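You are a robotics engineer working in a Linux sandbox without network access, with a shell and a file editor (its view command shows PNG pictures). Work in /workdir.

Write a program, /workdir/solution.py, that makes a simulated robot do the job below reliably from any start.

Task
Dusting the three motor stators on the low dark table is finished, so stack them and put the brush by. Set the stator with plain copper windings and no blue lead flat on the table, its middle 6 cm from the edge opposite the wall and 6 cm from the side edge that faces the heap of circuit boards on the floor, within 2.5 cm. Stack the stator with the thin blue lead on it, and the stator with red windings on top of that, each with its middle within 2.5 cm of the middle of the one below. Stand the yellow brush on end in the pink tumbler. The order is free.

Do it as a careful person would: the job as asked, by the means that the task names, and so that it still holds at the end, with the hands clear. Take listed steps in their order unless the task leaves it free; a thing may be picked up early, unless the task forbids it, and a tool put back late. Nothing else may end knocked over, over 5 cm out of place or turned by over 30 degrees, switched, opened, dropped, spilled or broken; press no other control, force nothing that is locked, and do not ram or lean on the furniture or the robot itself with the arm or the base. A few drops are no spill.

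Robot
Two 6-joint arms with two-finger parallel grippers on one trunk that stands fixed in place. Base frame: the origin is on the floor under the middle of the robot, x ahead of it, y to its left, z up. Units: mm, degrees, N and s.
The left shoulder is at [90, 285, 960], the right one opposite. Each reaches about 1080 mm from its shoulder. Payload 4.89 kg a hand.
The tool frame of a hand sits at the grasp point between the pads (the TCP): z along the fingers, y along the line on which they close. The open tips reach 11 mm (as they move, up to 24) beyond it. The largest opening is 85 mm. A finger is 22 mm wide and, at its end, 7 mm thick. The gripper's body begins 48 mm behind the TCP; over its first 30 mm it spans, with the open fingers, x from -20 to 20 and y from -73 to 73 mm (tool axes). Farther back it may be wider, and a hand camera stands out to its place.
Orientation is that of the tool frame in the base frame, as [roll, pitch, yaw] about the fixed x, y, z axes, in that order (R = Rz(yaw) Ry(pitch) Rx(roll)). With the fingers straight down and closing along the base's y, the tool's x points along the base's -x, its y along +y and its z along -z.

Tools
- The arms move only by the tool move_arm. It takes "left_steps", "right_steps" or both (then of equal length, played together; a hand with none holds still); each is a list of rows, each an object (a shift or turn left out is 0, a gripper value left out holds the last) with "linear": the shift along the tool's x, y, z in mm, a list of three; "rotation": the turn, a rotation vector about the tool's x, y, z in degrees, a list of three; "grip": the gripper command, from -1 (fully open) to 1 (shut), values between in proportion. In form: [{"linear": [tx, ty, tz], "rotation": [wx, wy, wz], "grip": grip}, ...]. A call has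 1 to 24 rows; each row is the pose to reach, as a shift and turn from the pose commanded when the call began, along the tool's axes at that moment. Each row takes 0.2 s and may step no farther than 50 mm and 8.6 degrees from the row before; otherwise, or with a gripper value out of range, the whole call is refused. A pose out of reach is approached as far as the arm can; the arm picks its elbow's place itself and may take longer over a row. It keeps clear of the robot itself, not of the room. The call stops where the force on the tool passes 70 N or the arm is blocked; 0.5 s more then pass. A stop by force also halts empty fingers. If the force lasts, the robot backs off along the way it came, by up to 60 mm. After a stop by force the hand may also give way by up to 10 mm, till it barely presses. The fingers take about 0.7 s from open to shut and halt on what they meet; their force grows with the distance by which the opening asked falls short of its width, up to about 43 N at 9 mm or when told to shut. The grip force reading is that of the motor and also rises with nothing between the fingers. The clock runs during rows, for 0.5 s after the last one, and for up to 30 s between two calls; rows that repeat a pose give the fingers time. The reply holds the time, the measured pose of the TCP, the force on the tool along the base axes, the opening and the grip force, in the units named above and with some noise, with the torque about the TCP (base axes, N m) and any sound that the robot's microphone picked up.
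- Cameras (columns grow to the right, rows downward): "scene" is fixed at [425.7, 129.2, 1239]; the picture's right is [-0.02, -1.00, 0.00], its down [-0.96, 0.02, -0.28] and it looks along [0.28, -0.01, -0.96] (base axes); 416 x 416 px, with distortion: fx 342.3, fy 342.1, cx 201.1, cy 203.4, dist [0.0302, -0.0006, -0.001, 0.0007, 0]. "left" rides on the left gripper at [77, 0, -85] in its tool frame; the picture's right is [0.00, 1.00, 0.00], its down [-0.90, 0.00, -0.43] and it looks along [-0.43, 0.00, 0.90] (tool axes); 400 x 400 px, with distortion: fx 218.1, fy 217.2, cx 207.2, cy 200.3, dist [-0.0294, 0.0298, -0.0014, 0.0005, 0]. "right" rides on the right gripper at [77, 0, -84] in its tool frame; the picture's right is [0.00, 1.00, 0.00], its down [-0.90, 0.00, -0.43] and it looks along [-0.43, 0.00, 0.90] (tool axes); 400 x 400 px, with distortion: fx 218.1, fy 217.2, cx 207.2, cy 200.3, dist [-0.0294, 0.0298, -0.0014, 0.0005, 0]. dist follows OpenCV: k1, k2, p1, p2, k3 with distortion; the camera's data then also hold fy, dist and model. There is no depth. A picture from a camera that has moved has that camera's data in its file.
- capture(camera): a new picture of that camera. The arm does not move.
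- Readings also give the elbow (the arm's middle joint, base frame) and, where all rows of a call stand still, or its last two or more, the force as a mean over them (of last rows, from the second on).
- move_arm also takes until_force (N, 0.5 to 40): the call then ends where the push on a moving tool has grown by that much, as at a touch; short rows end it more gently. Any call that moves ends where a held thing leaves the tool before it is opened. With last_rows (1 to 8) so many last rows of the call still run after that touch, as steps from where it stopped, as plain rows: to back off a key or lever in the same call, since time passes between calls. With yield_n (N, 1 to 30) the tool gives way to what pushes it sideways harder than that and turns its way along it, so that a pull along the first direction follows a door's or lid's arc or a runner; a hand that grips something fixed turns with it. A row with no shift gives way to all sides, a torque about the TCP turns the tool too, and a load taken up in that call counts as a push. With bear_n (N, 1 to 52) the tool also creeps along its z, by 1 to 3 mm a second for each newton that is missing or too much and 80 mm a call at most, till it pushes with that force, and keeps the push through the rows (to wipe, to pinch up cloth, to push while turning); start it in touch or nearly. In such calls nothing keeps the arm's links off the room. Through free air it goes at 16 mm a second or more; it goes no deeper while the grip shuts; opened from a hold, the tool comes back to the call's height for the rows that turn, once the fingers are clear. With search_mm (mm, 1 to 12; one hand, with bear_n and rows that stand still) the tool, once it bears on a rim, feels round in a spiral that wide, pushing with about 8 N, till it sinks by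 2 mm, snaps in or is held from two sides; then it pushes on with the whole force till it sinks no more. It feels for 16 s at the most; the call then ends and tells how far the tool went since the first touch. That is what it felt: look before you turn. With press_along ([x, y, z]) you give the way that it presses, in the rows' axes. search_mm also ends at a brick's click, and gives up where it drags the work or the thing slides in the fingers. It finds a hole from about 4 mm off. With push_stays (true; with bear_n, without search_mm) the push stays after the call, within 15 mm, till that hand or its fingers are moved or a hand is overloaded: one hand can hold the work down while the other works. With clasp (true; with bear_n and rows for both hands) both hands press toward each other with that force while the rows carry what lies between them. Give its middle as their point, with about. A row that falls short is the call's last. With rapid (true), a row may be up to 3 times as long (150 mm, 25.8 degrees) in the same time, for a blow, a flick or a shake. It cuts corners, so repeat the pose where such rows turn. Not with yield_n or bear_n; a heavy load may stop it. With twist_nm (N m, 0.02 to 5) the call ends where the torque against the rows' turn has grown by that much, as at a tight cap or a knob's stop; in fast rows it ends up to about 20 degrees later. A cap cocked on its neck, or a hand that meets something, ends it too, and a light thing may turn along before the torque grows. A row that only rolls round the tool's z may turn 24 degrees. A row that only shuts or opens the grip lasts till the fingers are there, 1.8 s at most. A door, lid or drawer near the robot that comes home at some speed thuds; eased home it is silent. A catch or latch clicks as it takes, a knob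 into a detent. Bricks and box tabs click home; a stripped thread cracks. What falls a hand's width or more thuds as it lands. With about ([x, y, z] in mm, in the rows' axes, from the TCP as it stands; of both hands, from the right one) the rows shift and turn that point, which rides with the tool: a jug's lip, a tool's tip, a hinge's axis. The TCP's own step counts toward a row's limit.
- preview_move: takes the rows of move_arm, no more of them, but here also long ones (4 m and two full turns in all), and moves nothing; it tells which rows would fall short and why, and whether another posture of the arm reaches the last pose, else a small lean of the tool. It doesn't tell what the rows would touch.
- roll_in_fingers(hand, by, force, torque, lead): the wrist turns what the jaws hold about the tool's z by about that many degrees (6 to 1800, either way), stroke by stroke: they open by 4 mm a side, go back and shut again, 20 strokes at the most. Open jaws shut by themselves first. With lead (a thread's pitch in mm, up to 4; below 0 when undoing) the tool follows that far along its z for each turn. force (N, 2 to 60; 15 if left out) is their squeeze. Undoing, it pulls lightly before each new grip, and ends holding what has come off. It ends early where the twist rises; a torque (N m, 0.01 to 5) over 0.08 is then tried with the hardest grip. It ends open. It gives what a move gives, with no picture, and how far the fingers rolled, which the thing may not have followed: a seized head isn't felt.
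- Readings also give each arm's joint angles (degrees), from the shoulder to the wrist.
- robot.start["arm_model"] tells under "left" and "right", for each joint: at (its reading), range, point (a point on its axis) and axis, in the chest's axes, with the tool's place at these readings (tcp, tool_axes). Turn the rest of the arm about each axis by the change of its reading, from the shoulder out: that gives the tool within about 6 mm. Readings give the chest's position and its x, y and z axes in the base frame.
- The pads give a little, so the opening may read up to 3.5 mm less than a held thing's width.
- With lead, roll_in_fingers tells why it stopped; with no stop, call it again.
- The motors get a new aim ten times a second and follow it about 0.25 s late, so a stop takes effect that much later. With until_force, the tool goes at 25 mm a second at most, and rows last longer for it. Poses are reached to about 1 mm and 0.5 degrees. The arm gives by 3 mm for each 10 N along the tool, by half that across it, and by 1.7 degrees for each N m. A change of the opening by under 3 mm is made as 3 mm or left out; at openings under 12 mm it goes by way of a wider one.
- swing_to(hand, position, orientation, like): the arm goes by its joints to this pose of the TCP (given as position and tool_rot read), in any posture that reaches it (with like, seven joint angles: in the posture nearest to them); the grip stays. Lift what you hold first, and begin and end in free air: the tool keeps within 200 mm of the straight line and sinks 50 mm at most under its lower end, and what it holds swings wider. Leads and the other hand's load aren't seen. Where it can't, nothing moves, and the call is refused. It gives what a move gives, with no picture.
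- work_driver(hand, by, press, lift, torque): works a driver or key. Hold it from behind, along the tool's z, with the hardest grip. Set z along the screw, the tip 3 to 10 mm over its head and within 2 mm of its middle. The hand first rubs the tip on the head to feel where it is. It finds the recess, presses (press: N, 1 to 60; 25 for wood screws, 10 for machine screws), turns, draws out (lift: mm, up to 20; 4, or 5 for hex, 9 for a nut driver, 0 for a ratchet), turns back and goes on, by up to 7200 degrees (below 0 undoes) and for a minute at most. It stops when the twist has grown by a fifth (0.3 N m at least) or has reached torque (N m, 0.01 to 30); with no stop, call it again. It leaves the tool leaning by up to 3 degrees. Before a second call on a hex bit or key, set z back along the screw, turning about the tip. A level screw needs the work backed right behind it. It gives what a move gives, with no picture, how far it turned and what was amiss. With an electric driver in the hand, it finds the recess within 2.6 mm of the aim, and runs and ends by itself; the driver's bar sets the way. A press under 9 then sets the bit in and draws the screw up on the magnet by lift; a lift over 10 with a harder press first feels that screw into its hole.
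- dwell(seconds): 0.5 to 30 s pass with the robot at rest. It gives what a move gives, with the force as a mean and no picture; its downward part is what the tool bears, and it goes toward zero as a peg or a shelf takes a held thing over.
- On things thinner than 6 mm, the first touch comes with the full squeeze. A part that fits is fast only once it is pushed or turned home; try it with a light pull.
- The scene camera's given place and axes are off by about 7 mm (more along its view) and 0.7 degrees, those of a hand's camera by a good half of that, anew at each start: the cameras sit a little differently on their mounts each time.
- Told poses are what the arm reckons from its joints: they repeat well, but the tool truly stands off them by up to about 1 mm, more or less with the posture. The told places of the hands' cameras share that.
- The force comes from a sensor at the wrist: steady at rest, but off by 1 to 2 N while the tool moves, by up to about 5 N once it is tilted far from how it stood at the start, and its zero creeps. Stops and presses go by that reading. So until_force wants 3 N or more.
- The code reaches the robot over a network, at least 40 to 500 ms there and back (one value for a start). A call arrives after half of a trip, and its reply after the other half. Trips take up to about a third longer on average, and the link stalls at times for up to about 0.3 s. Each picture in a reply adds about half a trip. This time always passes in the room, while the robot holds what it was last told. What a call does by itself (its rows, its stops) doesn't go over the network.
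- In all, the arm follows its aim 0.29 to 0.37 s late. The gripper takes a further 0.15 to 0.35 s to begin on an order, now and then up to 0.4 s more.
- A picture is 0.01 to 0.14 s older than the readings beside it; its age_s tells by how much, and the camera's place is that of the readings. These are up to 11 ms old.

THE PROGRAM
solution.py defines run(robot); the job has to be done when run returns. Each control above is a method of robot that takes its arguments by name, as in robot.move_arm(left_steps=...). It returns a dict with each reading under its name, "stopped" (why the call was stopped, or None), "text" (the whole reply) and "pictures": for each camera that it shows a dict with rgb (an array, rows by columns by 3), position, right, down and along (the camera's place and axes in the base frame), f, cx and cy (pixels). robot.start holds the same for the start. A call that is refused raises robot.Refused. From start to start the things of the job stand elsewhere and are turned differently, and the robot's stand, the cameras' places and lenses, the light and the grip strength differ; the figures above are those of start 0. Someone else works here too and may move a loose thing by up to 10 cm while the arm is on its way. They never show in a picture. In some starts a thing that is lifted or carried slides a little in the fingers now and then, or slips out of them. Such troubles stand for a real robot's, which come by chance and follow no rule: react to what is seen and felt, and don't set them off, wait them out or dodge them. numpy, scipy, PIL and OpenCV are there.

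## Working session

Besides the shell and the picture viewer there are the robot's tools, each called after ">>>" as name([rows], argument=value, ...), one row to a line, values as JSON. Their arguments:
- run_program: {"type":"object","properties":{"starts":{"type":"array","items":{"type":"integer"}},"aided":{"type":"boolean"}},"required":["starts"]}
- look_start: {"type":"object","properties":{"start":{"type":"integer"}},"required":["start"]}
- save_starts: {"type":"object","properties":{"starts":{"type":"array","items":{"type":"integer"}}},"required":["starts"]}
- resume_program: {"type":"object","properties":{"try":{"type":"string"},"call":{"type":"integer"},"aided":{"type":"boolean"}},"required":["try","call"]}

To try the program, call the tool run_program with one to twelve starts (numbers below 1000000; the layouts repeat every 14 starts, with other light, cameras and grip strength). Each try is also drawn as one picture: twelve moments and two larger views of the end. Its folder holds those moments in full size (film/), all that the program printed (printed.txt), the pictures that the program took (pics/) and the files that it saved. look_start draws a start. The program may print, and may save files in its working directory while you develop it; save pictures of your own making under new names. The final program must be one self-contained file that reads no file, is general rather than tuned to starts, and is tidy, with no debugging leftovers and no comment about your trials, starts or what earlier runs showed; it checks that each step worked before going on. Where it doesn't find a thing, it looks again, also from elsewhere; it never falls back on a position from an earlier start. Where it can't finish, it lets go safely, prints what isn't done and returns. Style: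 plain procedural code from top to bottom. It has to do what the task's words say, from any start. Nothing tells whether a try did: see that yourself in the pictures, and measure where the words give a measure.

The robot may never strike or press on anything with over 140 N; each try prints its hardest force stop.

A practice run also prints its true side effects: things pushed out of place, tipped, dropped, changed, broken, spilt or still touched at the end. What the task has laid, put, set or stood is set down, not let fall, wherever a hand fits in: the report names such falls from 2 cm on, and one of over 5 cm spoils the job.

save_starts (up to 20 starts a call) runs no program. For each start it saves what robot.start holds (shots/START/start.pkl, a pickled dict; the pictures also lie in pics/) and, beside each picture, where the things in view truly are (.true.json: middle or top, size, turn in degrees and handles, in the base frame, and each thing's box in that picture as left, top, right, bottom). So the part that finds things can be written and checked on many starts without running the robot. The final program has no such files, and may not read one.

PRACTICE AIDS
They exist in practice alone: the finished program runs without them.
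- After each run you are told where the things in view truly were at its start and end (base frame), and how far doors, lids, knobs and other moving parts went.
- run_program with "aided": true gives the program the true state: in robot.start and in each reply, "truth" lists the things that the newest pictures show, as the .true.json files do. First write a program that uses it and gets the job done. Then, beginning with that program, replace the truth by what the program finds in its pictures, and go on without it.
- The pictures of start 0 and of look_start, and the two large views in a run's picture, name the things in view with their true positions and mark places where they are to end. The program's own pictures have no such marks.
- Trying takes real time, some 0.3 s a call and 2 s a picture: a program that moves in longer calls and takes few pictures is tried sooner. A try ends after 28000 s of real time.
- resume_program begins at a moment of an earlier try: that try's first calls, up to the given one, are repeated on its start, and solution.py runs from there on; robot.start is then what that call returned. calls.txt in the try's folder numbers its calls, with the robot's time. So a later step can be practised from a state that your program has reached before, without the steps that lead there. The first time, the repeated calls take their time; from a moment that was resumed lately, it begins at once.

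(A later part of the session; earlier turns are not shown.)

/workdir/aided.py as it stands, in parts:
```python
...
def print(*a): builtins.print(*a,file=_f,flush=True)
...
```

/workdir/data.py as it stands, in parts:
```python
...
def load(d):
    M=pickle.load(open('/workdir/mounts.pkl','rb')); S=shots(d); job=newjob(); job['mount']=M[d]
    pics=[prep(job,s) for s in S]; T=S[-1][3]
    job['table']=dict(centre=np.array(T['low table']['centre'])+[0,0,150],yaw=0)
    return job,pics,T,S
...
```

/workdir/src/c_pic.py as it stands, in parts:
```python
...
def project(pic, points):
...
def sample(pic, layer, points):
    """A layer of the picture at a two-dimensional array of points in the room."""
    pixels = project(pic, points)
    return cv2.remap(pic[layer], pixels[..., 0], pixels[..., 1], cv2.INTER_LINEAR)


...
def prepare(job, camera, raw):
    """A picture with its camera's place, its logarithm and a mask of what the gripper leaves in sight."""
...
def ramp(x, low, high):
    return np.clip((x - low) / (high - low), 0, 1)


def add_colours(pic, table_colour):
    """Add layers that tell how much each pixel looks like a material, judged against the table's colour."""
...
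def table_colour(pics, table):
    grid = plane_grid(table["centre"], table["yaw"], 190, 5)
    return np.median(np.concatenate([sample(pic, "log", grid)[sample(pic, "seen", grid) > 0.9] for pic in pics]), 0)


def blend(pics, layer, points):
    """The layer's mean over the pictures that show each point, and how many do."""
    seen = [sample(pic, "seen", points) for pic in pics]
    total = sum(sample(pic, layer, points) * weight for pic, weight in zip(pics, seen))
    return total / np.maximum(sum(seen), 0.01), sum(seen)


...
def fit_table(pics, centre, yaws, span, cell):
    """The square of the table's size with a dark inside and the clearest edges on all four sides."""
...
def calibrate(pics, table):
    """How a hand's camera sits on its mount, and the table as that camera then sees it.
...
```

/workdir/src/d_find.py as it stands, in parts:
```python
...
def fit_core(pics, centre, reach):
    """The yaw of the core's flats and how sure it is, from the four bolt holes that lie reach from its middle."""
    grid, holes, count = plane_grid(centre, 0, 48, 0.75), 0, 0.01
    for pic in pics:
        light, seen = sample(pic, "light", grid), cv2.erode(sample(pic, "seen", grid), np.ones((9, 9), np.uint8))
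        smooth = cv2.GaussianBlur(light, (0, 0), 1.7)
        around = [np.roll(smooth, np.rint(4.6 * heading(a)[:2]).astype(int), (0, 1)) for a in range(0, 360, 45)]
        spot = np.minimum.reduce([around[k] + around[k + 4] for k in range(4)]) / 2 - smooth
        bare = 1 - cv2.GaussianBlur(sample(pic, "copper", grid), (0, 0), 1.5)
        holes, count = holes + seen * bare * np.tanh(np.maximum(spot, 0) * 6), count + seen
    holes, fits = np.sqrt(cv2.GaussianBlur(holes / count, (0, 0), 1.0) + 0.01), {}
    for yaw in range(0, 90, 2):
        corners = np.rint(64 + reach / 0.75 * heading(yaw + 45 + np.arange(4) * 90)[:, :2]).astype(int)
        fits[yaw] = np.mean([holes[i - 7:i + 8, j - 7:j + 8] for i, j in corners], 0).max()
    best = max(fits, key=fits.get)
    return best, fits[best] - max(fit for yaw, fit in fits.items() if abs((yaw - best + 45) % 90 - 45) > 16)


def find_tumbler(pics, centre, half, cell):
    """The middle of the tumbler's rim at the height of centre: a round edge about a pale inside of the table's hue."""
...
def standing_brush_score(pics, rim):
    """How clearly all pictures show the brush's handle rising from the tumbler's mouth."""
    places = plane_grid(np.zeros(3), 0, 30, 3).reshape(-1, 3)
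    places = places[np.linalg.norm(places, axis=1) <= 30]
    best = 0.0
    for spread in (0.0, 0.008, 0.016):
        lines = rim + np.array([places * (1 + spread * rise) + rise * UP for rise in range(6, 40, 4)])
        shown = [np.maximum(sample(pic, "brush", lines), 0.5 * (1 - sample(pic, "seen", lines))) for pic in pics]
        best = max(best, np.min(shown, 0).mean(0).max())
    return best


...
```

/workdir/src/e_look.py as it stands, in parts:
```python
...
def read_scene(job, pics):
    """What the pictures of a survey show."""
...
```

```bash
cd /workdir; cat src/f_plan.py src/g_do.py src/z_hook.py build.sh
```

```text
# ---------------------------------------------------------------- planning

def hand_points(gap):
    """Points all over the gripper, its camera and the wrist, in the tool frame."""
    boxes = [np.array(list(itertools.product(*spans)), float) for spans in
             (((35, 97), (-22, 22), (-115, -70)), ((-45, 45), (-45, 45), (-160, -80)), ((-60, 60), (-60, 60), (-300, -160)))]
    return np.array([a + (b - a) * share for part in gripper_parts(gap) + boxes
                     for a, b in itertools.combinations(part, 2) for share in np.linspace(0, 1, 5)])


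def obstacles(scene, but=()):
    """The tall things as upright cylinders (x, y, radius, top), without the stators at the places given."""
    things = [(*stator["centre"][:2], STATOR_CORNER, stator["foot"] + STATORS[kind]["top"])
              for kind, stator in scene["stators"].items() if all(apart(stator["centre"], place) > 30 for place in but)]
    if scene["rim"] is not None:
        things.append((*scene["rim"][:2], TUMBLER_RADIUS, scene["rim"][2]))
    if scene["brush stands"]:
        things.append((*scene["rim"][:2], TUMBLER_RADIUS + 12, TABLE_HEIGHT + BRUSH_LENGTH))
    return things


def clearance(job, pose, points, things):
    """The least room between points on the tool and the tall things or the wall behind the table."""
    points = pose[0] + points @ pose[1].T
    room = TABLE_SIDE / 2 + 15 - ((points - job["table"]["centre"]) @ heading(job["table"]["yaw"])).max()
    for x, y, radius, top in things:
        room = min(room, np.maximum(np.hypot(points[:, 0] - x, points[:, 1] - y) - radius, points[:, 2] - top).min())
    return room


def from_edges(job, points):
    """How far inside the table's outline points lie."""
    local = (points - job["table"]["centre"]) @ rot("z", job["table"]["yaw"])
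    return TABLE_SIDE / 2 - np.abs(local[..., :2]).max(-1)


def strain(job, hand, pose, points, things):
    """A pose's cost: 0 with room and reach to spare, over 100 where it touches something or is out of reach."""
    return 200 * ramp(clearance(job, pose, points, things), 14, -14) + 200 * ramp(slack(hand, pose), 20, -20) ** 2 * 2


def under_fingers(scene, pose, inner, gap):
    """How much clutter lies where the fingers come down, from inner outward on both sides."""
    local = (scene["clutter"] - pose[0]) @ rot("z", bearing(pose[1][:, 1]))
    return np.sum((np.abs(local[:, 1]) < 14) & (np.abs(local[:, 0]) > inner) & (np.abs(local[:, 0]) < gap / 2 + 14))


def turned_about(pose, origin, target, degrees):
    """The pose after the point origin has been carried to target and turned about the vertical."""
    return target + rot("z", degrees) @ (pose[0] - origin), rot("z", degrees) @ pose[1]


def stator_grasps(job, scene, stator):
    """Ways to take a stator by two flats of its core, with their costs."""
    size, foot, grasps = STATORS[stator["kind"]], at_height(stator["centre"], stator["foot"]), []
    things = obstacles(scene, [foot])
    lead = [(x, y, -4, z) for x, y, z in stator["lead"][::3]]
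    for spare in (22, 14):
        gap = size["width"] + spare
        points = hand_points(gap)
        for quarter, lean, offset in itertools.product(range(4), (0, -12, -24), (0, -9, 9)):
            yaw = stator["yaw"] + 90 * quarter
            pose = foot + STATOR_GRIP * UP + offset * heading(yaw), downward(yaw, lean)
            cost = (0.5 * abs(lean) + 2 * abs(offset) + 2 * (22 - spare) + 60 * ramp(clearance(job, pose, points, lead), 8, 3)
                    + 1.5 * under_fingers(scene, pose, size["width"] / 2 + 6, gap) * (stator["foot"] < TABLE_HEIGHT + 20))
            grasps += [{"hand": hand, "pose": pose, "gap": gap, "points": points,
                        "cost": cost + strain(job, hand, pose, points, things) + 5 * (hand == "right")} for hand in SIDE]
    return sorted(grasps, key=lambda grasp: grasp["cost"])


def plan_transfer(job, scene, stator, target):
    """The best grasp, and the poses on the way, for setting a stator's underside down at the target."""
    foot, plans = at_height(stator["centre"], stator["foot"]), []
    things, raised = obstacles(scene, [foot, target]), target[2] > TABLE_HEIGHT + 20
    for grasp in stator_grasps(job, scene, stator)[:40]:
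        for turn in range(-180, 180, 15):
            down = turned_about(grasp["pose"], foot, target, turn)
            aside = 86 * heading(bearing(down[1][:, 1]) - 90) * raised
            cost = grasp["cost"] + 0.08 * abs(turn) + strain(job, grasp["hand"], down, grasp["points"], things)
            if raised:
                crowd = min([apart(target + aside, thing) - thing[2] for thing in things] + [100])
                cost += (60 * ramp(from_edges(job, target + aside), 120, 0) + 20 * ramp(crowd, 60, 30)
                         + 400 * ramp(slack(grasp["hand"], (down[0] + aside, down[1])), 20, -20) ** 2)
            plans.append(dict(grasp, cost=cost, down=down, aside=aside))
    for plan in sorted(plans, key=lambda plan: plan["cost"])[:30]:
        (p, R), (q, Q) = plan["pose"], plan["down"]
        load = np.vstack([plan["points"], (circles(foot, [STATOR_CORNER], 16)[0] - p) @ R])
        for height in max(foot[2] + 18, TABLE_HEIGHT + 45) + np.arange(0, 150, 10):
            plan["lifted"] = p + (height - foot[2]) * UP, R
            plan["beside"] = q + plan["aside"] + (height - target[2]) * UP, Q
            if all(clearance(job, pose, load, things) > 6 for pose in route(plan["hand"], plan["lifted"], [plan["beside"]], 15, 15)):
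                break
        if plan["cost"] < 250 and in_reach(job, plan["hand"], [(p + 150 * UP, R), (p, R), plan["lifted"], plan["beside"], (q - 6 * UP, Q)]):
            note("plan", plan["hand"], plan["cost"], p, Rotation.from_matrix(R).as_euler("xyz", degrees=True), plan["gap"], plan["beside"][0], height, bearing(Q[:, 1]) - 90)
            return plan
    return None


def free_spot(job, scene, stator):
    """A bare place near a stator where it is out of the way."""
    spots = plane_grid(job["table"]["centre"], job["table"]["yaw"], TABLE_SIDE / 2 - 50, 10).reshape(-1, 3)
    clutter = scene["clutter"][(np.linalg.norm((scene["clutter"] - stator["centre"])[:, :2], axis=1) > 48)
                               & (from_edges(job, scene["clutter"]) > 15)]
    things = obstacles(scene, [stator["centre"]] * (stator["foot"] == TABLE_HEIGHT)) + [(*job["goal"][:2], STATOR_CORNER + 10, 0)]

    def cost(spot):
        crowd = min(apart(spot, thing) - thing[2] for thing in things)
        return (3 * np.sum(np.linalg.norm((clutter - spot)[:, :2], axis=1) < 50) + 4 * max(75 - crowd, 0) + 20 * max(55 - crowd, 0)
                + max(70 - from_edges(job, spot), 0) + 0.1 * apart(spot, stator["centre"]))

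    return min(spots, key=cost)


def upright_pose(held, tip, azimuth, tilt):
    """The pose that holds the brush with its bristles' end at tip and its tail tilted toward the azimuth."""
    tail, along, _ = held_brush(held)
    R = downward(azimuth, held[2] - tilt)
    return tip - R @ (tail + BRUSH_LENGTH * along), R


def plan_insertion(job, scene, hand, held, rim):
    """The cost, azimuth and tilt of the best way to stand the held brush in the tumbler."""
    points, things, ways = hand_points(40), obstacles(dict(scene, rim=None)), []
    for turn, tilt in itertools.product(range(-60, 61, 15), (8, 14, 2)):
        azimuth = facing(hand, rim) + turn
        poses = [upright_pose(held, at_height(rim, z) - tilt * heading(azimuth), azimuth, tilt) for z in (TABLE_HEIGHT, rim[2] + 20)]
        cost = max(strain(job, hand, pose, points, things) for pose in poses)
        ways.append((cost + 0.2 * abs(turn) + abs(tilt - 8) - 0.1 * min(slack(hand, poses[0]), 60), azimuth, tilt))
    return min(ways)


def plan_brush(job, scene):
    """The best grasp on the brush's handle, and the poses that bring it upright over the table."""
    x, rim, centre, plans = scene["brush"].copy(), scene["rim"], job["table"]["centre"], []
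    if x[2] < TABLE_HEIGHT + 13 and abs(x[4]) < 5:
        x[2], x[4] = TABLE_HEIGHT + 5, 0
    tail, along, _ = lying_brush(x)
    handle, things, points, shut = tail + BRUSH_GRIP * along, obstacles(scene), hand_points(42), hand_points(16)
    for lean in range(20, 50, 5):
        R = downward(x[3], lean + x[4], 180)
        for depth in range(7, 34):
            pose = handle - depth * R[:, 2], R
            corners = pose[0] + shut @ R.T
            if not np.any((corners[:, 2] < TABLE_HEIGHT + 1) & (from_edges(job, corners) > -6)):
                break
        held = np.array([BRUSH_GRIP, depth, 90.0 - lean])
        for hand in SIDE:
            cost, azimuth, tilt = plan_insertion(job, scene, hand, held, rim)
            cost += strain(job, hand, pose, points, things) + 0.7 * abs(lean - 38) + 3 * depth + 5 * (hand == "right")
            plans.append({"hand": hand, "pose": pose, "held": held, "cost": cost, "azimuth": azimuth, "tilt": tilt, "brush": x})
    top, middle = max(thing[3] for thing in things), (handle + rim + 2 * centre) / 4
    for plan in sorted(plans, key=lambda plan: plan["cost"]):
        p, R = plan["pose"]
        low = max([thing[3] + 35 for thing in obstacles(dict(scene, rim=None))] + [TABLE_HEIGHT + 60, p[2] + 25])
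        plan["ways"] = [(at_height(p, low), R), (at_height((p + middle) / 2, max(top + 25, low)), R),
                        upright_pose(plan["held"], at_height(middle, top + 25), plan["azimuth"], plan["tilt"])]
        inside = [upright_pose(plan["held"], at_height(rim, z), plan["azimuth"], plan["tilt"]) for z in (top + 25, TABLE_HEIGHT)]
        if plan["cost"] < 300 and in_reach(job, plan["hand"], [(p + 100 * UP, R), (p, R)] + plan["ways"] + inside):
            note("brush plan", plan["hand"], plan["cost"], plan["held"], plan["azimuth"], plan["tilt"])
            return plan
    return None


# ---------------------------------------------------------------- handling the stators

def holds(job, hand, width):
    return width - 6 < gap_of(job, hand) < width + 6


def let_go(job, hand, gap):
    """Open the fingers and lift them clear."""
    set_gap(job, hand, gap)
    p, R = pose_of(job, hand)
    move(job, hand, (at_height(p, max(min(p[2] + 70, TRAVEL_HEIGHT), p[2])), R), step=20)


def grasp_stator(job, stator, plan):
    """Close the fingers on a stator that is still where it was seen. Returns its ring's place in the tool frame, or None."""
    hand, (p, R), kind, size = plan["hand"], plan["pose"], stator["kind"], STATORS[stator["kind"]]
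    take_turn(job, hand)
    if travel(job, hand, (p + (size["top"] + 5) * UP, R), plan["gap"]):
        return None
    seen = follow_ring([capture(job, hand)], kind, stator["centre"], 18)
    note("hover", None if seen is None else seen - stator["centre"])
    if seen is None or apart(seen, stator["centre"]) > 6:
        return None
    if not move(job, hand, (p, R), step=5, until_force=6):
        seen = follow_ring([capture(job, hand)], kind, stator["centre"], 18)
        note("around", None if seen is None else seen - stator["centre"])
        if seen is not None and apart(seen, stator["centre"]) < 10:
            set_gap(job, hand, size["width"] - 14)
            if holds(job, hand, size["width"]):
                return held_ring(capture(job, hand), kind, R.T @ (stator["centre"] - p))[0]
    let_go(job, hand, plan["gap"])
    return None


def slide_in_fingers(pic, kind, gripped):
    """How far the held stator has slid since it was gripped, in the base frame."""
    ring, fit = held_ring(pic, kind, gripped)
    note("slide", gripped, ring - gripped, fit)
    return pic["tool"][1] @ (ring - gripped) * (fit > 0.3 and np.linalg.norm(ring - gripped) > 3)


def carry_stator(job, stator, plan, target, below, gripped):
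    """Bring the held stator over the target, or back if the one below has gone. Returns the pose that sets it down, or None."""
    hand, kind, width = plan["hand"], stator["kind"], STATORS[stator["kind"]]["width"]
    if move(job, hand, plan["lifted"], step=20) or not holds(job, hand, width):
        return None
    sag = min(slide_in_fingers(capture(job, hand), kind, gripped)[2], 0) * UP
    p, R = plan["down"]
    ways = [(plan["lifted"][0] - sag, plan["lifted"][1])] * bool(sag.any()) + [(plan["beside"][0] - sag, R)]
    if below and plan["beside"][0][2] < p[2] + 22:
        ways.append((at_height(plan["beside"][0], p[2] + 22) - sag, R))
    if any(move(job, hand, way, step=30) or not holds(job, hand, width) for way in ways):
        return None
    pic = capture(job, hand)
    slide = slide_in_fingers(pic, kind, gripped)
    if below:
        expected = target + (STATORS[below]["ring"] - STATORS[below]["seat"]) * UP
        seen = follow_ring([pic], below, expected, 24)
        note("below", None if seen is None else seen - expected)
        if seen is None:
            back = [plan["beside"], plan["lifted"]]
            return None if any(move(job, hand, (q - slide, Q), step=30) for q, Q in back) else (plan["pose"][0] - slide, plan["pose"][1])
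        p = p + seen - expected
    here = pose_of(job, hand)[0]
    height = max(here[2], p[2] - slide[2] + 18)
    ways = [(at_height(here, height), R)] * bool(height > here[2] + 3) + [(at_height(p - slide, height), R)]
    if any(move(job, hand, way, step=30) or not holds(job, hand, width) for way in ways):
        return None
    return p - slide, R


def transfer(job, scene, kind, target, below=None):
    """Move a stator so that its underside rests at the target. What came of it is for the next survey to tell."""
    stator = inspect_stator(job, scene, scene["stators"][kind])
    plan = stator and plan_transfer(job, scene, stator, target)
    gripped = plan and grasp_stator(job, stator, plan)
    if gripped is None:
        return
    hand = plan["hand"]
    down = carry_stator(job, stator, plan, target, below, gripped)
    if down and pose_of(job, hand)[0][2] > down[0][2] + 24:
        move(job, hand, (down[0] + 18 * UP, down[1]), step=5, until_force=5)
    if holds(job, hand, STATORS[kind]["width"]):
        lower(job, hand, down[0][2] if down else 0, TABLE_HEIGHT + STATOR_GRIP - 8, 5)
    note("down", down and down[0], pose_of(job, hand)[0], job["reading"]["stopped"])
    let_go(job, hand, plan["gap"])


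# ---------------------------------------------------------------- handling the brush

def grasp_brush(job, plan):
    """Close the fingers on the handle of a brush that is still where it was seen."""
    hand, (p, R), x = plan["hand"], plan["pose"], plan["brush"]
    take_turn(job, hand)
    if travel(job, hand, (p + 45 * UP, R), 42):
        return False
    pic = capture(job, hand)
    shift, score = climb(lambda d: brush_score([pic], *lying_brush(x + (d[0], d[1], 0, d[2], 0))), np.zeros(3), 3.0)
    note("brush hover", shift, score)
    if score < 0.55 or np.abs(shift).max() > 8:
        return False
    stopped = move(job, hand, (p, R), step=4, until_force=4)
    if not stopped or pose_of(job, hand)[0][2] < p[2] + 4:
        set_gap(job, hand, 0)
        if holds(job, hand, 16):
            return True
    let_go(job, hand, 42)
    return False


def seek_tumbler(job, hand, held, rim, azimuth, tilt):
    """Look for the tumbler again, from two sides, with the brush in the hand."""
    pics = []
    for side in (1, -1):
        tip = rim + 45 * UP - 110 * heading(azimuth) + side * 70 * heading(azimuth + 90)
        if move(job, hand, upright_pose(held, tip, azimuth, tilt), step=30) and not holds(job, hand, 16):
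            return None
        pics.append(capture(job, hand))
    rim, score = find_tumbler(pics, rim, 130, 2)
    return rim if score > 0.3 else None


def insert_brush(job, scene, hand, held):
    """Bring the upright brush down to the tumbler's floor. False if it got no farther than the rim."""
    rim = scene["rim"]
    for _ in range(5):
        if rim is None or not holds(job, hand, 16):
            return False
        _, azimuth, tilt = plan_insertion(job, scene, hand, held, rim)
        if move(job, hand, upright_pose(held, rim + 25 * UP - 20 * heading(azimuth), azimuth, tilt), step=30):
            continue
        pic = capture(job, hand)
        now, fit = fit_held_brush(pic, held)
        seen, score = find_tumbler([pic], rim, 20, 1)
        note("over cup", now, fit, seen - rim, score, azimuth, tilt)
        moved, held = fit > 0.5 and abs(now[2] - held[2]) > 6, now if fit > 0.5 else held
        if score < 0.2 or apart(seen, rim) > 8:
            rim = seek_tumbler(job, hand, held, rim, azimuth, tilt)
        elif not moved:
            p, R = upright_pose(held, at_height(rim, TABLE_HEIGHT + 4) - 0.8 * tilt * heading(azimuth), azimuth, tilt)
            above = p + (TUMBLER_HEIGHT + 12) * UP, R
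            lowest = rim[2] + 2 - (hand_points(16)[:700] @ R[2]).min()
            if not move(job, hand, above, step=20):
                move(job, hand, (at_height(p, max(p[2] + 14, lowest)), R), step=5, until_force=3)
                lower(job, hand, p[2], max(p[2] - 12, lowest), 3)
                note("in", p, pose_of(job, hand)[0], lowest, job["reading"]["stopped"])
                if pose_of(job, hand)[0][2] < p[2] + 45:
                    return True
                move(job, hand, above, step=20)
    return False


def stand_brush(job, scene):
    """Stand the brush in the tumbler, or lay it back. What came of it is for the next survey to tell."""
    plan = plan_brush(job, scene)
    if not plan or not grasp_brush(job, plan):
        return
    hand, passed = plan["hand"], []
    for way in plan["ways"]:
        if move(job, hand, way, step=30) or not holds(job, hand, 16):
            break
        passed.append(way)
    else:
        held, fit = fit_held_brush(capture(job, hand), plan["held"])
        note("upright", held, fit)
        if insert_brush(job, scene, hand, held if fit > 0.5 else plan["held"]):
            set_gap(job, hand, 40)
            p, R = pose_of(job, hand)
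            move(job, hand, (p - 80 * R[:, 2], R), step=20)
            return
    if holds(job, hand, 16) and not any(move(job, hand, way, step=30) for way in passed[::-1]):
        lower(job, hand, plan["pose"][0][2], plan["pose"][0][2], 3)
    let_go(job, hand, 42)


# ---------------------------------------------------------------- the job

def stack_so_far(job, scene):
    """The stators that stand as they should, from the bottom up. Those under the top one are known by its height."""
    kinds, foot = list(STATORS), TABLE_HEIGHT
    for level, kind in enumerate(kinds):
        stator = scene["stators"].get(kind)
        if (stator and abs(stator["foot"] - foot) < 12 and apart(stator["centre"], job["goal"]) < 12 + 3 * level
                and not any(lower_kind in scene["stators"] for lower_kind in kinds[:level])):
            return kinds[:level + 1]
        foot += STATORS[kind]["seat"]
    return []


def stack_next(job, scene, stack):
    """Make the next move toward the stack. False if the stator that it takes is not in sight."""
    stators, kinds = scene["stators"], list(STATORS)
    if stack:
        kind, below = kinds[len(stack)], stack[-1]
        if kind in stators:
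            transfer(job, scene, kind, at_height(stators[below]["centre"], TABLE_HEIGHT + sum(STATORS[k]["seat"] for k in stack)), below)
            return True
    in_the_way = [kind for kind, stator in stators.items() if kind not in stack and (
        stator["foot"] > TABLE_HEIGHT + 28 or kind != "copper" and not stack and apart(stator["centre"], job["goal"]) < 95)]
    if in_the_way:
        transfer(job, scene, in_the_way[0], free_spot(job, scene, stators[in_the_way[0]]))
    elif not stack and "copper" in stators:
        transfer(job, scene, "copper", job["goal"])
    else:
        return False
    return True


def do_job(job):
    """Look, make the next move, look again. Keeps the list of what isn't done up to date."""
    pics, misses, brush_tries = find_table(job), 0, 0
    if pics is None:
        job["undone"].append("the table, or the heap of circuit boards beside it, was not found")
        return
    for moves_left in range(20, -1, -1):
        scene = read_scene(job, pics)
        stack = stack_so_far(job, scene)
        job["undone"] = [f"the {kind} stator is not in its place in the stack" for kind in STATORS if kind not in stack]
        job["undone"] += [] if scene["brush stands"] else ["the brush does not stand in the tumbler"]
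        if not job["undone"] or not moves_left or misses > 3:
            return
        brush_due = not scene["brush stands"] and brush_tries < 6
        if brush_due and scene["brush"] is not None and scene["rim"] is not None:
            stand_brush(job, scene)
            misses, brush_tries = 0, brush_tries + 1
        elif brush_due and misses < 1 and not stack:
            misses += 1
        else:
            misses = 0 if len(stack) < len(STATORS) and stack_next(job, scene, stack) else misses + 1
        pics = survey(job, ("left", "right")[misses % 2], job["table"]["centre"], (0, 0, 20, -20, 10)[misses])


def run(robot):
    job = {"robot": robot, "reading": robot.start, "mount": {}, "colour": {},
           "undone": ["the stators are not stacked", "the brush does not stand in the tumbler"]}
    do_job(job)
    for hand in SIDE:
        park(job, hand)
    for line in job["undone"]:
        print("Not done:", line)


# ---- development recorder
import pickle as _pickle, types as _types
_inner_run = run


def run(robot):
    log = [("start", {}, robot.start)]

    def wrap(name):
        def call(**kw):
            try:
                out = getattr(robot, name)(**kw)
            except robot.Refused as e:
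                log.append((name, kw, {"refused": str(e)}))
                raise
            log.append((name, kw, out))
            return out
        return call
    proxy = _types.SimpleNamespace(start=robot.start, Refused=robot.Refused,
                                   **{n: wrap(n) for n in ("move_arm", "capture", "preview_move", "dwell", "swing_to")})
    try:
        _inner_run(proxy)
    finally:
        _pickle.dump(log, open("log.pkl", "wb"))
        open("notes.txt", "w").write("\n".join(_NOTES) + "\n")


_NOTES = []


def _fmt(x):
    if isinstance(x, (float, np.floating)): return "%.2f" % x if abs(x) < 10 else "%.1f" % x
    if isinstance(x, np.ndarray): return "[" + " ".join("%.1f" % v for v in x.ravel()) + "]"
    if isinstance(x, (list, tuple)): return "(" + " ".join(map(_fmt, x)) + ")"
    return str(x)[:60]


def note(*a):
    _NOTES.append(" ".join(map(_fmt, a)))
cat /workdir/src/[a-x]_*.py /workdir/src/z_hook.py > /workdir/solution.py
```

```bash
cd /workdir; ls runs/010_start2 | head; ls runs/010_start2/pics | wc -l; cat show.py; cat data.py
```

```text
calls.txt
film
film.png
log.pkl
notes.txt
pics
printed.txt
solution.py
174
import sys,glob,cv2,numpy as np,os
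def sheet(files,out,cols=3,size=600):
    ims=[]
    for f in files:
        im=cv2.resize(cv2.imread(f),(size,size),interpolation=cv2.INTER_CUBIC); cv2.putText(im,os.path.basename(f)[:-4],(5,size-8),0,0.6,(0,255,255),2); ims.append(im)
    while len(ims)%cols: ims.append(np.zeros_like(ims[0]))
    cv2.imwrite(out,np.vstack([np.hstack(ims[i:i+cols]) for i in range(0,len(ims),cols)]))
if __name__=='__main__':
    fs=sorted(glob.glob(sys.argv[1]+'/pics/*.png'))
    a,b=int(sys.argv[2]),int(sys.argv[3])
    sheet(fs[a:b],'v/s.png',int(sys.argv[4]) if len(sys.argv)>4 else 3,int(sys.argv[5]) if len(sys.argv)>5 else 600)
    print(len(fs))
import pickle,glob,numpy as np,cv2,os,sys,time
G={}
for f in sorted(glob.glob('/workdir/src/[a-x]_*.py')): exec(compile(open(f).read(),f,'exec'),G)
globals().update({k:v for k,v in G.items() if not k.startswith('__')})
def newjob(): return {'mount':{c:np.zeros(6) for c in('left','right','scene')},'white':{}}
def shots(d):
    "list of (camera, reading, raw picture, truth-so-far)"
    log=pickle.load(open(d+'/log.pkl','rb')); out=[]; T={}
    if log[0][0]=='start':
        for n,kw,r in log:
            T=dict(T); T.update({t['name']:t for t in r.get('truth',[]) or []})
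            if 'left_position' in r: rd=r
            if n=='capture': out.append((kw['camera'],rd,r['pictures'][kw['camera']],T))
    else:
        for h,rd,r in log:
            T=dict(T); T.update({t['name']:t for t in r['truth']}); out.append((h,rd,r['pictures'][h],T))
    return out
def prep(job,s):
    job['reading']=s[1]; return prepare(job,s[0],s[2])
NAMES={'copper':'copper stator','blue':'stator with a blue lead','red':'red stator'}
def body(T,k):
    t=T[NAMES[k]]; return np.array(t['centre'])-11*heading(t['yaw'])*(k=='blue'),t['yaw']
RUNS=sorted(glob.glob('/workdir/runs/009_*'),key=lambda s:int(s.split('start')[1]))
np.set_printoptions(precision=2,suppress=True,linewidth=200)
def load(d):
    M=pickle.load(open('/workdir/mounts.pkl','rb')); S=shots(d); job=newjob(); job['mount']=M[d]
    pics=[prep(job,s) for s in S]; T=S[-1][3]
    job['table']=dict(centre=np.array(T['low table']['centre'])+[0,0,150],yaw=0)
    return job,pics,T,S
def loadc(d):
    job,pics,T,S=load(d)
    W={h:table_colour([p for p in pics if p['camera']==h][:4],job['table']) for h in SIDE}
    for p in pics: add_colours(p,W[p['camera']])
    return job,pics,T,S
def loadold(d):
    "old aided logs: calibrated from the pictures in which the hand is empty"
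    S=shots(d); job=newjob(); T=S[0][3]; tb=dict(centre=np.array(S[-1][3]['low table']['centre'])+[0,0,150],yaw=0); job['table']=tb
    pics=[prep(job,s) for s in S]; cf=d+'/cal.pkl'
    if not os.path.exists(cf):
        M={}
        for h in SIDE:
            idx=[i for i,s in enumerate(S) if s[0]==h and s[1][h+'_position'][2]>425 and s[1][h+'_finger_gap']>44 and not 53<s[1][h+'_finger_gap']<64]
            if len(idx)>3: M[h]=calibrate([pics[i] for i in idx],tb)[0]
        pickle.dump(M,open(cf,'wb'))
    job['mount'].update(pickle.load(open(cf,'rb'))); pics=[prep(job,s) for s in S]
    for h in('left','right','scene'):
        P=[p for p in pics if p['camera']==h]
        if P:
            W=table_colour(P,tb)
            for p in P: add_colours(p,W)
    return job,pics,S
OLD=sorted(glob.glob('/workdir/runs/00[67]_*'),key=lambda s:int(s.split('start')[1]))
```

View /workdir/runs/010_start2/film.png

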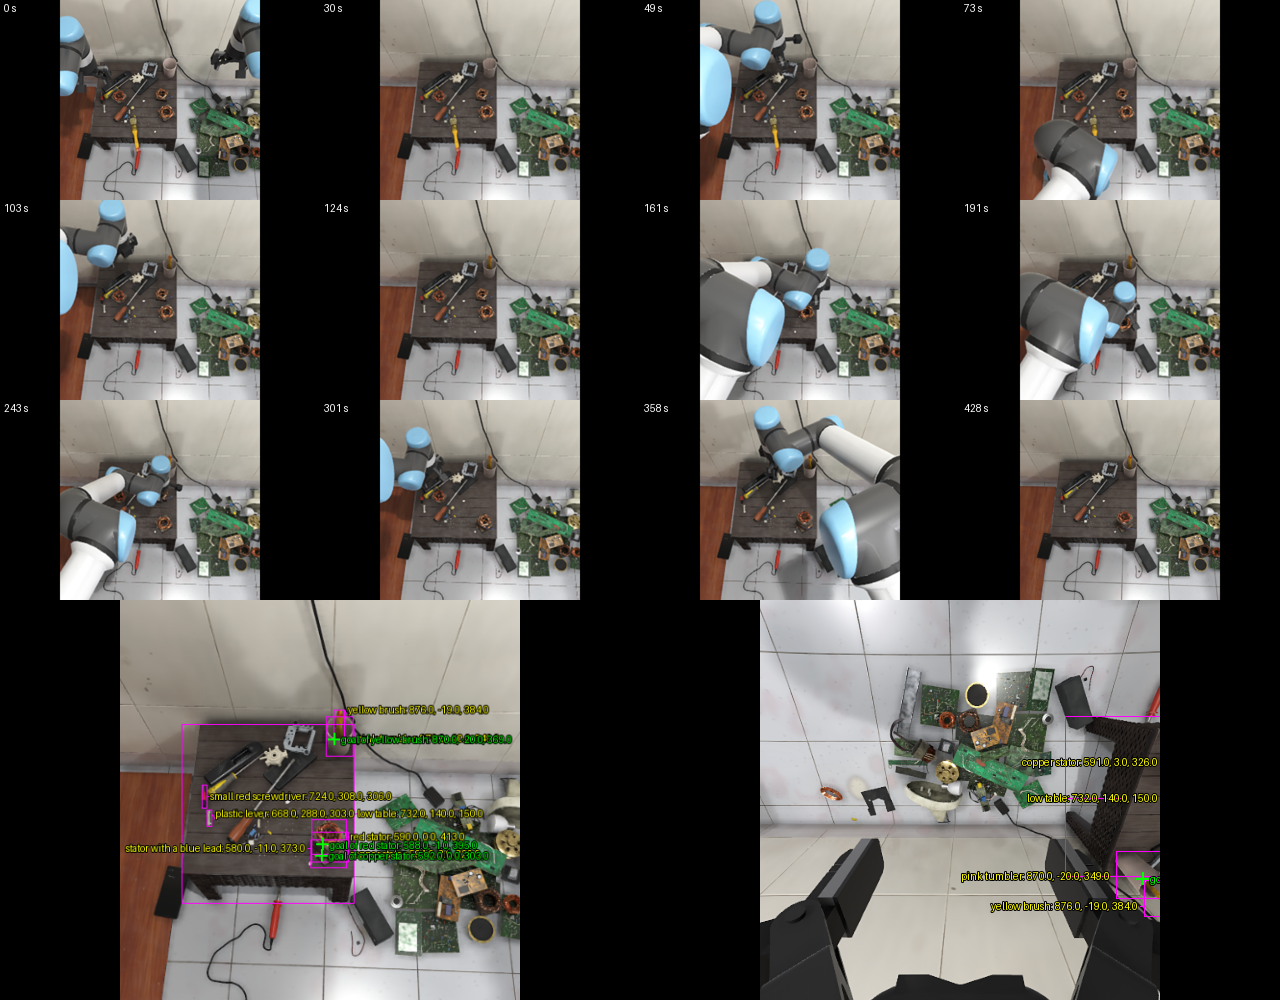

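```bash
cd /workdir; cat > replay.py <<'EOF'
"""Replays a logged run through the current source; gives access to job/scene at each read_scene."""
import pickle,glob,numpy as np,cv2,sys,types
np.set_printoptions(precision=2,suppress=True,linewidth=200)
G={'note':lambda *a:None}
for f in sorted(glob.glob('/workdir/src/[a-x]_*.py')): exec(compile(open(f).read(),f,'exec'),G)
globals().update({k:v for k,v in G.items() if not k.startswith('__')})
def shots(d):
    log=pickle.load(open(d+'/log.pkl','rb')); out=[]; T={}
    for i,(n,kw,r) in enumerate(log):
        T=dict(T); T.update({t['name']:t for t in r.get('truth',[]) or []})
        if 'left_position' in r: rd=r
        if n=='capture': out.append((kw['camera'],rd,r['pictures'][kw['camera']],T,i))
    return out
def setup(d):
    "job and all pictures of a run, calibrated like the program did"
    import os
    S=shots(d); cf=d+'/cal2.pkl'; job={'mount':{},'colour':{}}
    def prep(s):
        job['reading']=s[1]; return prepare(job,s[0],s[2])
    if not os.path.exists(cf):
        log=pickle.load(open(d+'/log.pkl','rb')); job['reading']=log[0][2]
        table=fit_table([prepare(job,c,r) for c,r in log[0][2]['pictures'].items()],np.array([700.,0,300]),range(-20,21,4),400,5)
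        for h,ss in(('right',S[:6]),('left',S[6:12])):
            P=[prep(s) for s in ss]; job['mount'][h],table=calibrate(P,table); job['colour'][h]=table_colour(P,table)
        pickle.dump((job['mount'],job['colour'],table),open(cf,'wb'))
    job['mount'],job['colour'],job['table']=pickle.load(open(cf,'rb'))
    pics=[add_colours(prep(s),job['colour'][s[0]]) for s in S]
    for p,s in zip(pics,S): p['T']=s[3]; p['call']=s[4]; p['rd']=s[1]
    return job,pics
def crop(p,c,half=70,size=300,layer=None):
    u=project(p,np.array([c],float))[0]; d=(c-p['at'])@p['axes'][:,2]; r=half*p['f']/d
    M=np.array([[size/2/r,0,size/2-u[0]*size/2/r],[0,size/2/r,size/2-u[1]*size/2/r]])
    im=p['rgb'][...,::-1].copy() if layer is None else np.repeat(np.uint8(np.clip(p[layer],0,1)*255)[...,None],3,2)
    return cv2.warpAffine(im,M,(size,size),flags=cv2.INTER_CUBIC)
EOF
cat > t_s.py <<'EOF'
from replay import *
job,pics=setup('runs/010_start2')
print(len(pics))
rim=np.array([870,-19,398.])
rows=[]
for P in (pics[-12:-6],pics[-6:]):
    rows.append(np.hstack([crop(p,rim,80,240) for p in P])); rows.append(np.hstack([crop(p,rim,80,240,'brush') for p in P]))
cv2.imwrite('v/s.png',np.vstack(rows))
EOF
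python3 t_s.py
```

```text
84
```

View /workdir/v/s.png

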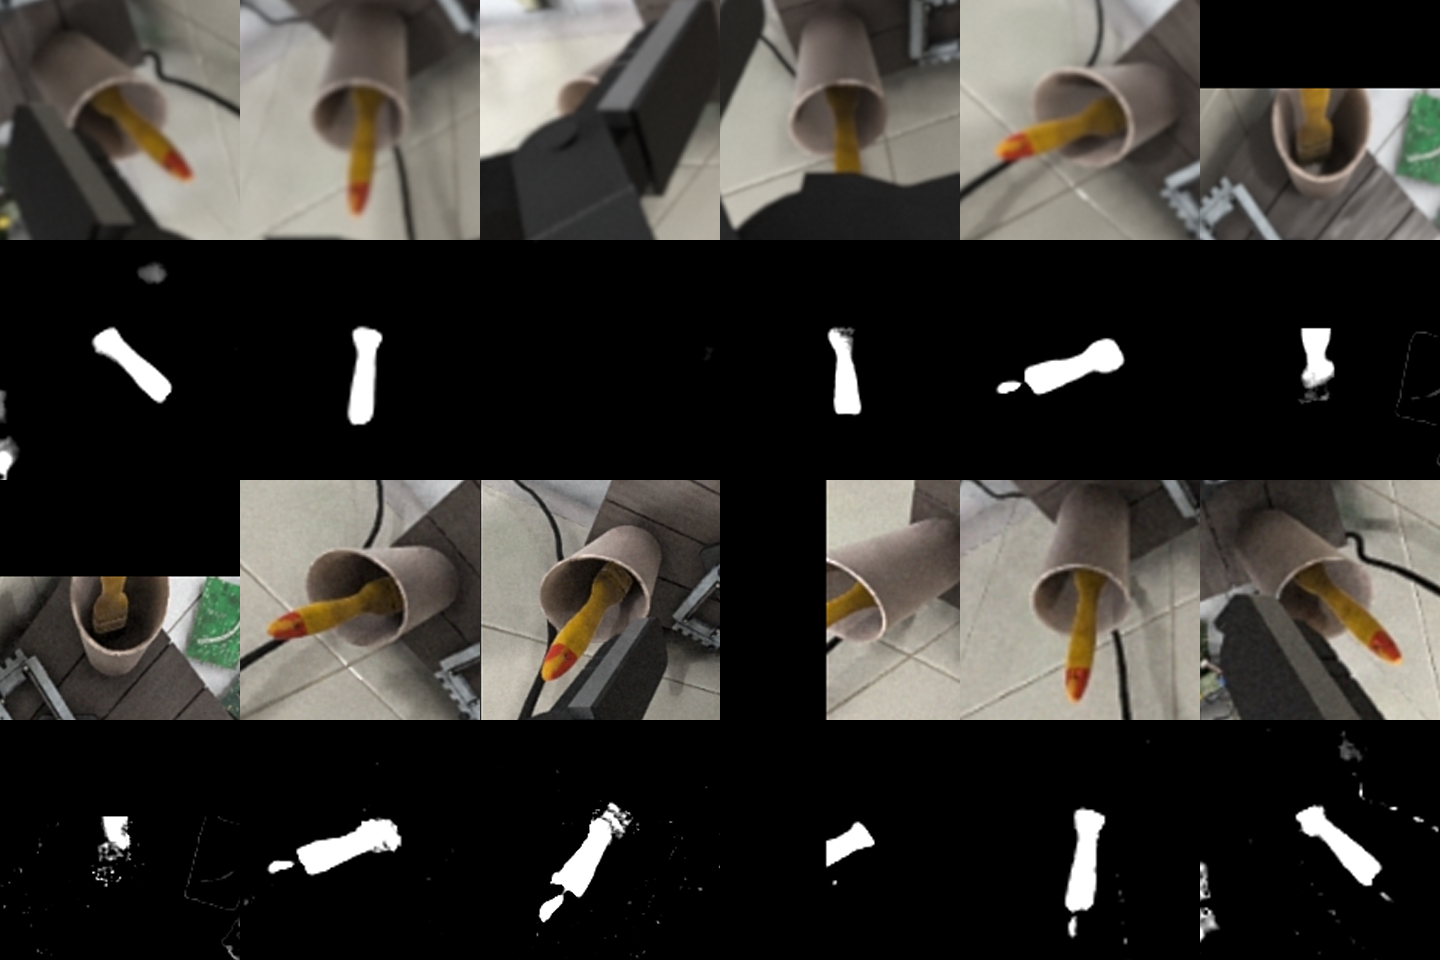

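```bash
cd /workdir; python3 - <<'EOF'
s=open('src/d_find.py').read()
old=s[s.index('        shown = [np.maximum(sample(pic, "brush", lines)'):s.index('    return best\n\n\ndef held_brush')]
s=s.replace(old,'''        shown, count = blend(pics, "brush", lines)
        best = max(best, (shown ** 2 * ramp(count, 1, 2)).mean(0).max())
''')
open('src/d_find.py','w').write(s)
EOF
cat > t_s.py <<'EOF'
from replay import *
job,pics=setup('runs/010_start2')
rim=np.array([870,-19,398.])
for P in (pics[6:12],pics[-12:-6],pics[-6:]): print(standing_brush_score(P,rim))
EOF
python3 t_s.py; sh build.sh
```

```text
0.0024091608
1.0
1.0
```

>>> run_program(starts=[0,1,3,7,8,13], aided=true)

```text
start 0: the program ran to its end; ended at 401 s after 232 calls; force stops 0; side effects: none; picture: runs/011_start0/film.png
truly, at the start (base frame, mm): copper stator middle [639.0, 125.0, 326.0], turned -107.0 degrees; low table middle [732.0, 190.0, 150.0], turned -90.0 degrees; stator with a blue lead middle [723.0, 21.0, 324.0], turned -156.0 degrees; red stator middle [725.0, 271.0, 319.0], turned -128.0 degrees; yellow brush middle [544.0, 183.0, 305.0], turned 12.0 degrees; pink tumbler middle [838.0, 34.0, 349.0], turned 87.0 degrees; small red screwdriver middle [724.0, 358.0, 306.0], turned 8.0 degrees; plastic lever middle [668.0, 338.0, 303.0], turned 7.0 degrees; yellow screwdriver middle [788.0, 278.0, 309.0], turned -45.0 degrees; brown screwdriver middle [716.0, 211.0, 313.0], turned -32.0 degrees; remote control middle [814.0, 290.0, 311.0], turned -49.0 degrees; adapter cord middle [928.0, -16.0, 391.0]; small dark blue capacitor middle [648.0, 227.0, 305.0], turned -20.0 degrees; pale blue box capacitor middle [633.0, 231.0, 302.0], turned -38.0 degrees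; white capacitor middle [608.0, 232.0, 303.0], turned -82.0 degrees; ceramic resistor middle [657.0, 218.0, 302.0], turned 2.0 degrees
truly, at the end (base frame, mm): copper stator middle [592.0, 51.0, 326.0], turned -108.0 degrees; low table middle [732.0, 190.0, 150.0], turned -90.0 degrees; stator with a blue lead middle [582.0, 41.0, 373.0], turned -139.0 degrees; red stator middle [595.0, 48.0, 413.0], turned -128.0 degrees; yellow brush middle [856.0, 26.0, 383.0], turned 163.0 degrees; pink tumbler middle [838.0, 34.0, 349.0], turned 87.0 degrees; plastic lever middle [668.0, 338.0, 303.0], turned 7.0 degrees; small red screwdriver middle [724.0, 358.0, 306.0], turned 8.0 degrees; brown screwdriver middle [716.0, 211.0, 313.0], turned -32.0 degrees; white capacitor middle [608.0, 232.0, 303.0], turned -82.0 degrees; pale blue box capacitor middle [633.0, 231.0, 302.0], turned -38.0 degrees; yellow screwdriver middle [788.0, 278.0, 309.0], turned -45.0 degrees

start 1: the program ran to its end; ended at 337 s after 178 calls; force stops 0; side effects: none; picture: runs/011_start1/film.png
truly, at the start (base frame, mm): copper stator middle [632.0, 16.0, 326.0], turned 124.0 degrees; low table middle [732.0, 140.0, 150.0], turned -90.0 degrees; stator with a blue lead middle [737.0, 1.0, 324.0], turned -98.0 degrees; red stator middle [725.0, 221.0, 319.0], turned -128.0 degrees; yellow brush middle [544.0, 133.0, 305.0], turned 12.0 degrees; pink tumbler middle [868.0, -30.0, 349.0], turned -10.0 degrees; plastic lever middle [668.0, 288.0, 303.0], turned 7.0 degrees; small red screwdriver middle [724.0, 308.0, 306.0], turned 8.0 degrees; brown screwdriver middle [716.0, 161.0, 313.0], turned -32.0 degrees; yellow screwdriver middle [788.0, 228.0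, 309.0], turned -45.0 degrees; white capacitor middle [608.0, 182.0, 303.0], turned -82.0 degrees; small dark blue capacitor middle [648.0, 177.0, 305.0], turned -20.0 degrees; pale blue box capacitor middle [633.0, 181.0, 302.0], turned -38.0 degrees; small dark blue capacitor middle [625.0, 173.0, 303.0], turned -15.0 degrees; small black capacitor middle [627.0, 165.0, 303.0], turned 7.0 degrees; ceramic resistor middle [657.0, 168.0, 302.0], turned 2.0 degrees
truly, at the end (base frame, mm): copper stator middle [593.0, -2.0, 326.0], turned 124.0 degrees; low table middle [732.0, 140.0, 150.0], turned -90.0 degrees; stator with a blue lead middle [583.0, -11.0, 373.0], turned -128.0 degrees; red stator middle [591.0, 0.0, 413.0], turned -128.0 degrees; yellow brush middle [883.0, -21.0, 381.0], turned -150.0 degrees; pink tumbler middle [868.0, -30.0, 349.0], turned -10.0 degrees; plastic lever middle [668.0, 288.0, 303.0], turned 7.0 degrees; small red screwdriver middle [724.0, 308.0, 306.0], turned 8.0 degrees

start 3: the program ran to its end; ended at 578 s after 451 calls; force stops 0; side effects: none; picture: runs/011_start3/film.png
truly, at the start (base frame, mm): copper stator middle [619.0, -70.0, 326.0], turned 93.0 degrees; low table middle [732.0, 90.0, 150.0], turned -90.0 degrees; stator with a blue lead middle [760.0, -66.0, 324.0], turned -2.0 degrees; red stator middle [725.0, 171.0, 319.0], turned -128.0 degrees; yellow brush middle [544.0, 83.0, 305.0], turned 12.0 degrees; pink tumbler middle [870.0, -70.0, 349.0], turned -90.0 degrees; small red screwdriver middle [724.0, 258.0, 306.0], turned 8.0 degrees; adapter cord middle [928.0, -116.0, 391.0]; plastic lever middle [668.0, 238.0, 303.0], turned 7.0 degrees; yellow screwdriver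 middle [788.0, 178.0, 309.0], turned -45.0 degrees; brown screwdriver middle [716.0, 111.0, 313.0], turned -32.0 degrees; remote control middle [814.0, 190.0, 311.0], turned -49.0 degrees; small dark blue capacitor middle [648.0, 127.0, 305.0], turned -20.0 degrees; pale blue box capacitor middle [633.0, 131.0, 302.0], turned -38.0 degrees
truly, at the end (base frame, mm): copper stator middle [588.0, -51.0, 326.0], turned 92.0 degrees; low table middle [732.0, 90.0, 150.0], turned -90.0 degrees; stator with a blue lead middle [597.0, -60.0, 373.0], turned -46.0 degrees; red stator middle [587.0, -48.0, 413.0], turned -143.0 degrees; yellow brush middle [887.0, -61.0, 383.0], turned -167.0 degrees; pink tumbler middle [870.0, -70.0, 349.0], turned -90.0 degrees

start 7: the program ran to its end; ended at 475 s after 264 calls; force stops 0; side effects: none; picture: runs/011_start7/film.png
truly, at the start (base frame, mm): copper stator middle [570.0, 29.0, 326.0], turned -171.0 degrees; low table middle [682.0, 140.0, 150.0], turned -90.0 degrees; stator with a blue lead middle [687.0, 1.0, 324.0], turned -98.0 degrees; red stator middle [675.0, 221.0, 319.0], turned -128.0 degrees; yellow brush middle [494.0, 133.0, 305.0], turned 12.0 degrees; pink tumbler middle [776.0, -26.0, 349.0], turned -163.0 degrees; adapter cord middle [878.0, -66.0, 391.0]; yellow screwdriver middle [738.0, 228.0, 309.0], turned -45.0 degrees; small red screwdriver middle [674.0, 308.0, 306.0], turned 8.0 degrees; remote control middle [764.0, 240.0, 311.0], turned -49.0 degrees; plastic lever middle [618.0, 288.0, 303.0], turned 7.0 degrees; brown screwdriver middle [666.0, 161.0, 313.0], turned -32.0 degrees; pump cover middle [783.0, 143.0, 311.0], turned -75.0 degrees; small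 dark blue capacitor middle [598.0, 177.0, 305.0], turned -20.0 degrees; beige plastic scrap middle [628.0, 156.0, 304.0], turned -70.0 degrees; ceramic resistor middle [607.0, 168.0, 302.0], turned 2.0 degrees
truly, at the end (base frame, mm): copper stator middle [547.0, -3.0, 326.0], turned -172.0 degrees; low table middle [682.0, 140.0, 150.0], turned -90.0 degrees; stator with a blue lead middle [538.0, -13.0, 373.0], turned -135.0 degrees; red stator middle [548.0, -4.0, 413.0], turned -128.0 degrees; yellow brush middle [796.0, -35.0, 384.0], turned 158.0 degrees; pink tumbler middle [776.0, -26.0, 349.0], turned -163.0 degrees; plastic lever middle [618.0, 288.0, 303.0], turned 7.0 degrees; small red screwdriver middle [674.0, 308.0, 306.0], turned 8.0 degrees; yellow screwdriver middle [738.0, 228.0, 309.0], turned -45.0 degrees; brown screwdriver middle [666.0, 161.0, 313.0], turned -32.0 degrees

start 8: the program ran to its end; ended at 333 s after 200 calls; force stops 0; side effects: none; picture: runs/011_start8/film.png
truly, at the start (base frame, mm): copper stator middle [643.0, 25.0, 326.0], turned -106.0 degrees; low table middle [732.0, 190.0, 150.0], turned -90.0 degrees; stator with a blue lead middle [737.0, 51.0, 324.0], turned -98.0 degrees; red stator middle [725.0, 271.0, 319.0], turned -128.0 degrees; yellow brush middle [544.0, 183.0, 305.0], turned 12.0 degrees; pink tumbler middle [870.0, 30.0, 349.0], turned -90.0 degrees; white capacitor middle [608.0, 232.0, 303.0], turned -82.0 degrees; brown screwdriver middle [716.0, 211.0, 313.0], turned -32.0 degrees; plastic lever middle [668.0, 338.0, 303.0], turned 7.0 degrees; small dark blue capacitor middle [625.0, 223.0, 303.0], turned -15.0 degrees; pale blue box capacitor middle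 [633.0, 231.0, 302.0], turned -38.0 degrees; small dark blue capacitor middle [648.0, 227.0, 305.0], turned -20.0 degrees; ceramic resistor middle [657.0, 218.0, 302.0], turned 2.0 degrees; small red screwdriver middle [724.0, 358.0, 306.0], turned 8.0 degrees; beige plastic scrap middle [678.0, 206.0, 304.0], turned -70.0 degrees; yellow screwdriver middle [788.0, 278.0, 309.0], turned -45.0 degrees
truly, at the end (base frame, mm): copper stator middle [594.0, 49.0, 326.0], turned -100.0 degrees; low table middle [732.0, 190.0, 150.0], turned -90.0 degrees; stator with a blue lead middle [585.0, 35.0, 373.0], turned -128.0 degrees; red stator middle [595.0, 46.0, 413.0], turned -128.0 degrees; yellow brush middle [887.0, 19.0, 384.0], turned 149.0 degrees; pink tumbler middle [869.0, 30.0, 349.0], turned -90.0 degrees; plastic lever middle [668.0, 338.0, 303.0], turned 7.0 degrees; small red screwdriver middle [724.0, 358.0, 306.0], turned 8.0 degrees; brown screwdriver middle [716.0, 211.0, 313.0], turned -32.0 degrees; white capacitor middle [608.0, 232.0, 303.0], turned -82.0 degrees; pale blue box capacitor middle [633.0, 231.0, 302.0], turned -38.0 degrees; yellow screwdriver middle [788.0, 278.0, 309.0], turned -45.0 degrees

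start 13: the program ran to its end; ended at 350 s after 211 calls; force stops 0; side effects: none; picture: runs/011_start13/film.png
truly, at the start (base frame, mm): copper stator middle [639.0, 75.0, 326.0], turned -107.0 degrees; low table middle [732.0, 140.0, 150.0], turned -90.0 degrees; stator with a blue lead middle [644.0, -27.0, 324.0], turned -149.0 degrees; red stator middle [725.0, 221.0, 319.0], turned -128.0 degrees; yellow brush middle [544.0, 133.0, 305.0], turned 12.0 degrees; pink tumbler middle [870.0, -20.0, 349.0], turned -90.0 degrees; brown screwdriver middle [716.0, 161.0, 313.0], turned -32.0 degrees; white capacitor middle [608.0, 182.0, 303.0], turned -82.0 degrees; pale blue box capacitor middle [633.0, 181.0, 302.0], turned -38.0 degrees; plastic lever middle [668.0, 288.0, 303.0], turned 7.0 degrees; ceramic resistor middle [657.0, 168.0, 302.0], turned 2.0 degrees; beige plastic scrap middle [678.0, 156.0, 304.0], turned -70.0 degrees; small red screwdriver middle [724.0, 308.0, 306.0], turned 8.0 degrees; yellow screwdriver middle [788.0, 228.0, 309.0], turned -45.0 degrees; remote control middle [814.0, 240.0, 311.0], turned -49.0 degrees
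truly, at the end (base frame, mm): copper stator middle [594.0, 1.0, 326.0], turned -108.0 degrees; low table middle [732.0, 140.0, 150.0], turned -90.0 degrees; stator with a blue lead middle [583.0, -9.0, 373.0], turned -139.0 degrees; red stator middle [595.0, -1.0, 413.0], turned -128.0 degrees; yellow brush middle [887.0, -30.0, 383.0], turned 147.0 degrees; pink tumbler middle [870.0, -20.0, 349.0], turned -90.0 degrees; plastic lever middle [668.0, 288.0, 303.0], turned 7.0 degrees; small red screwdriver middle [724.0, 308.0, 306.0], turned 8.0 degrees
```

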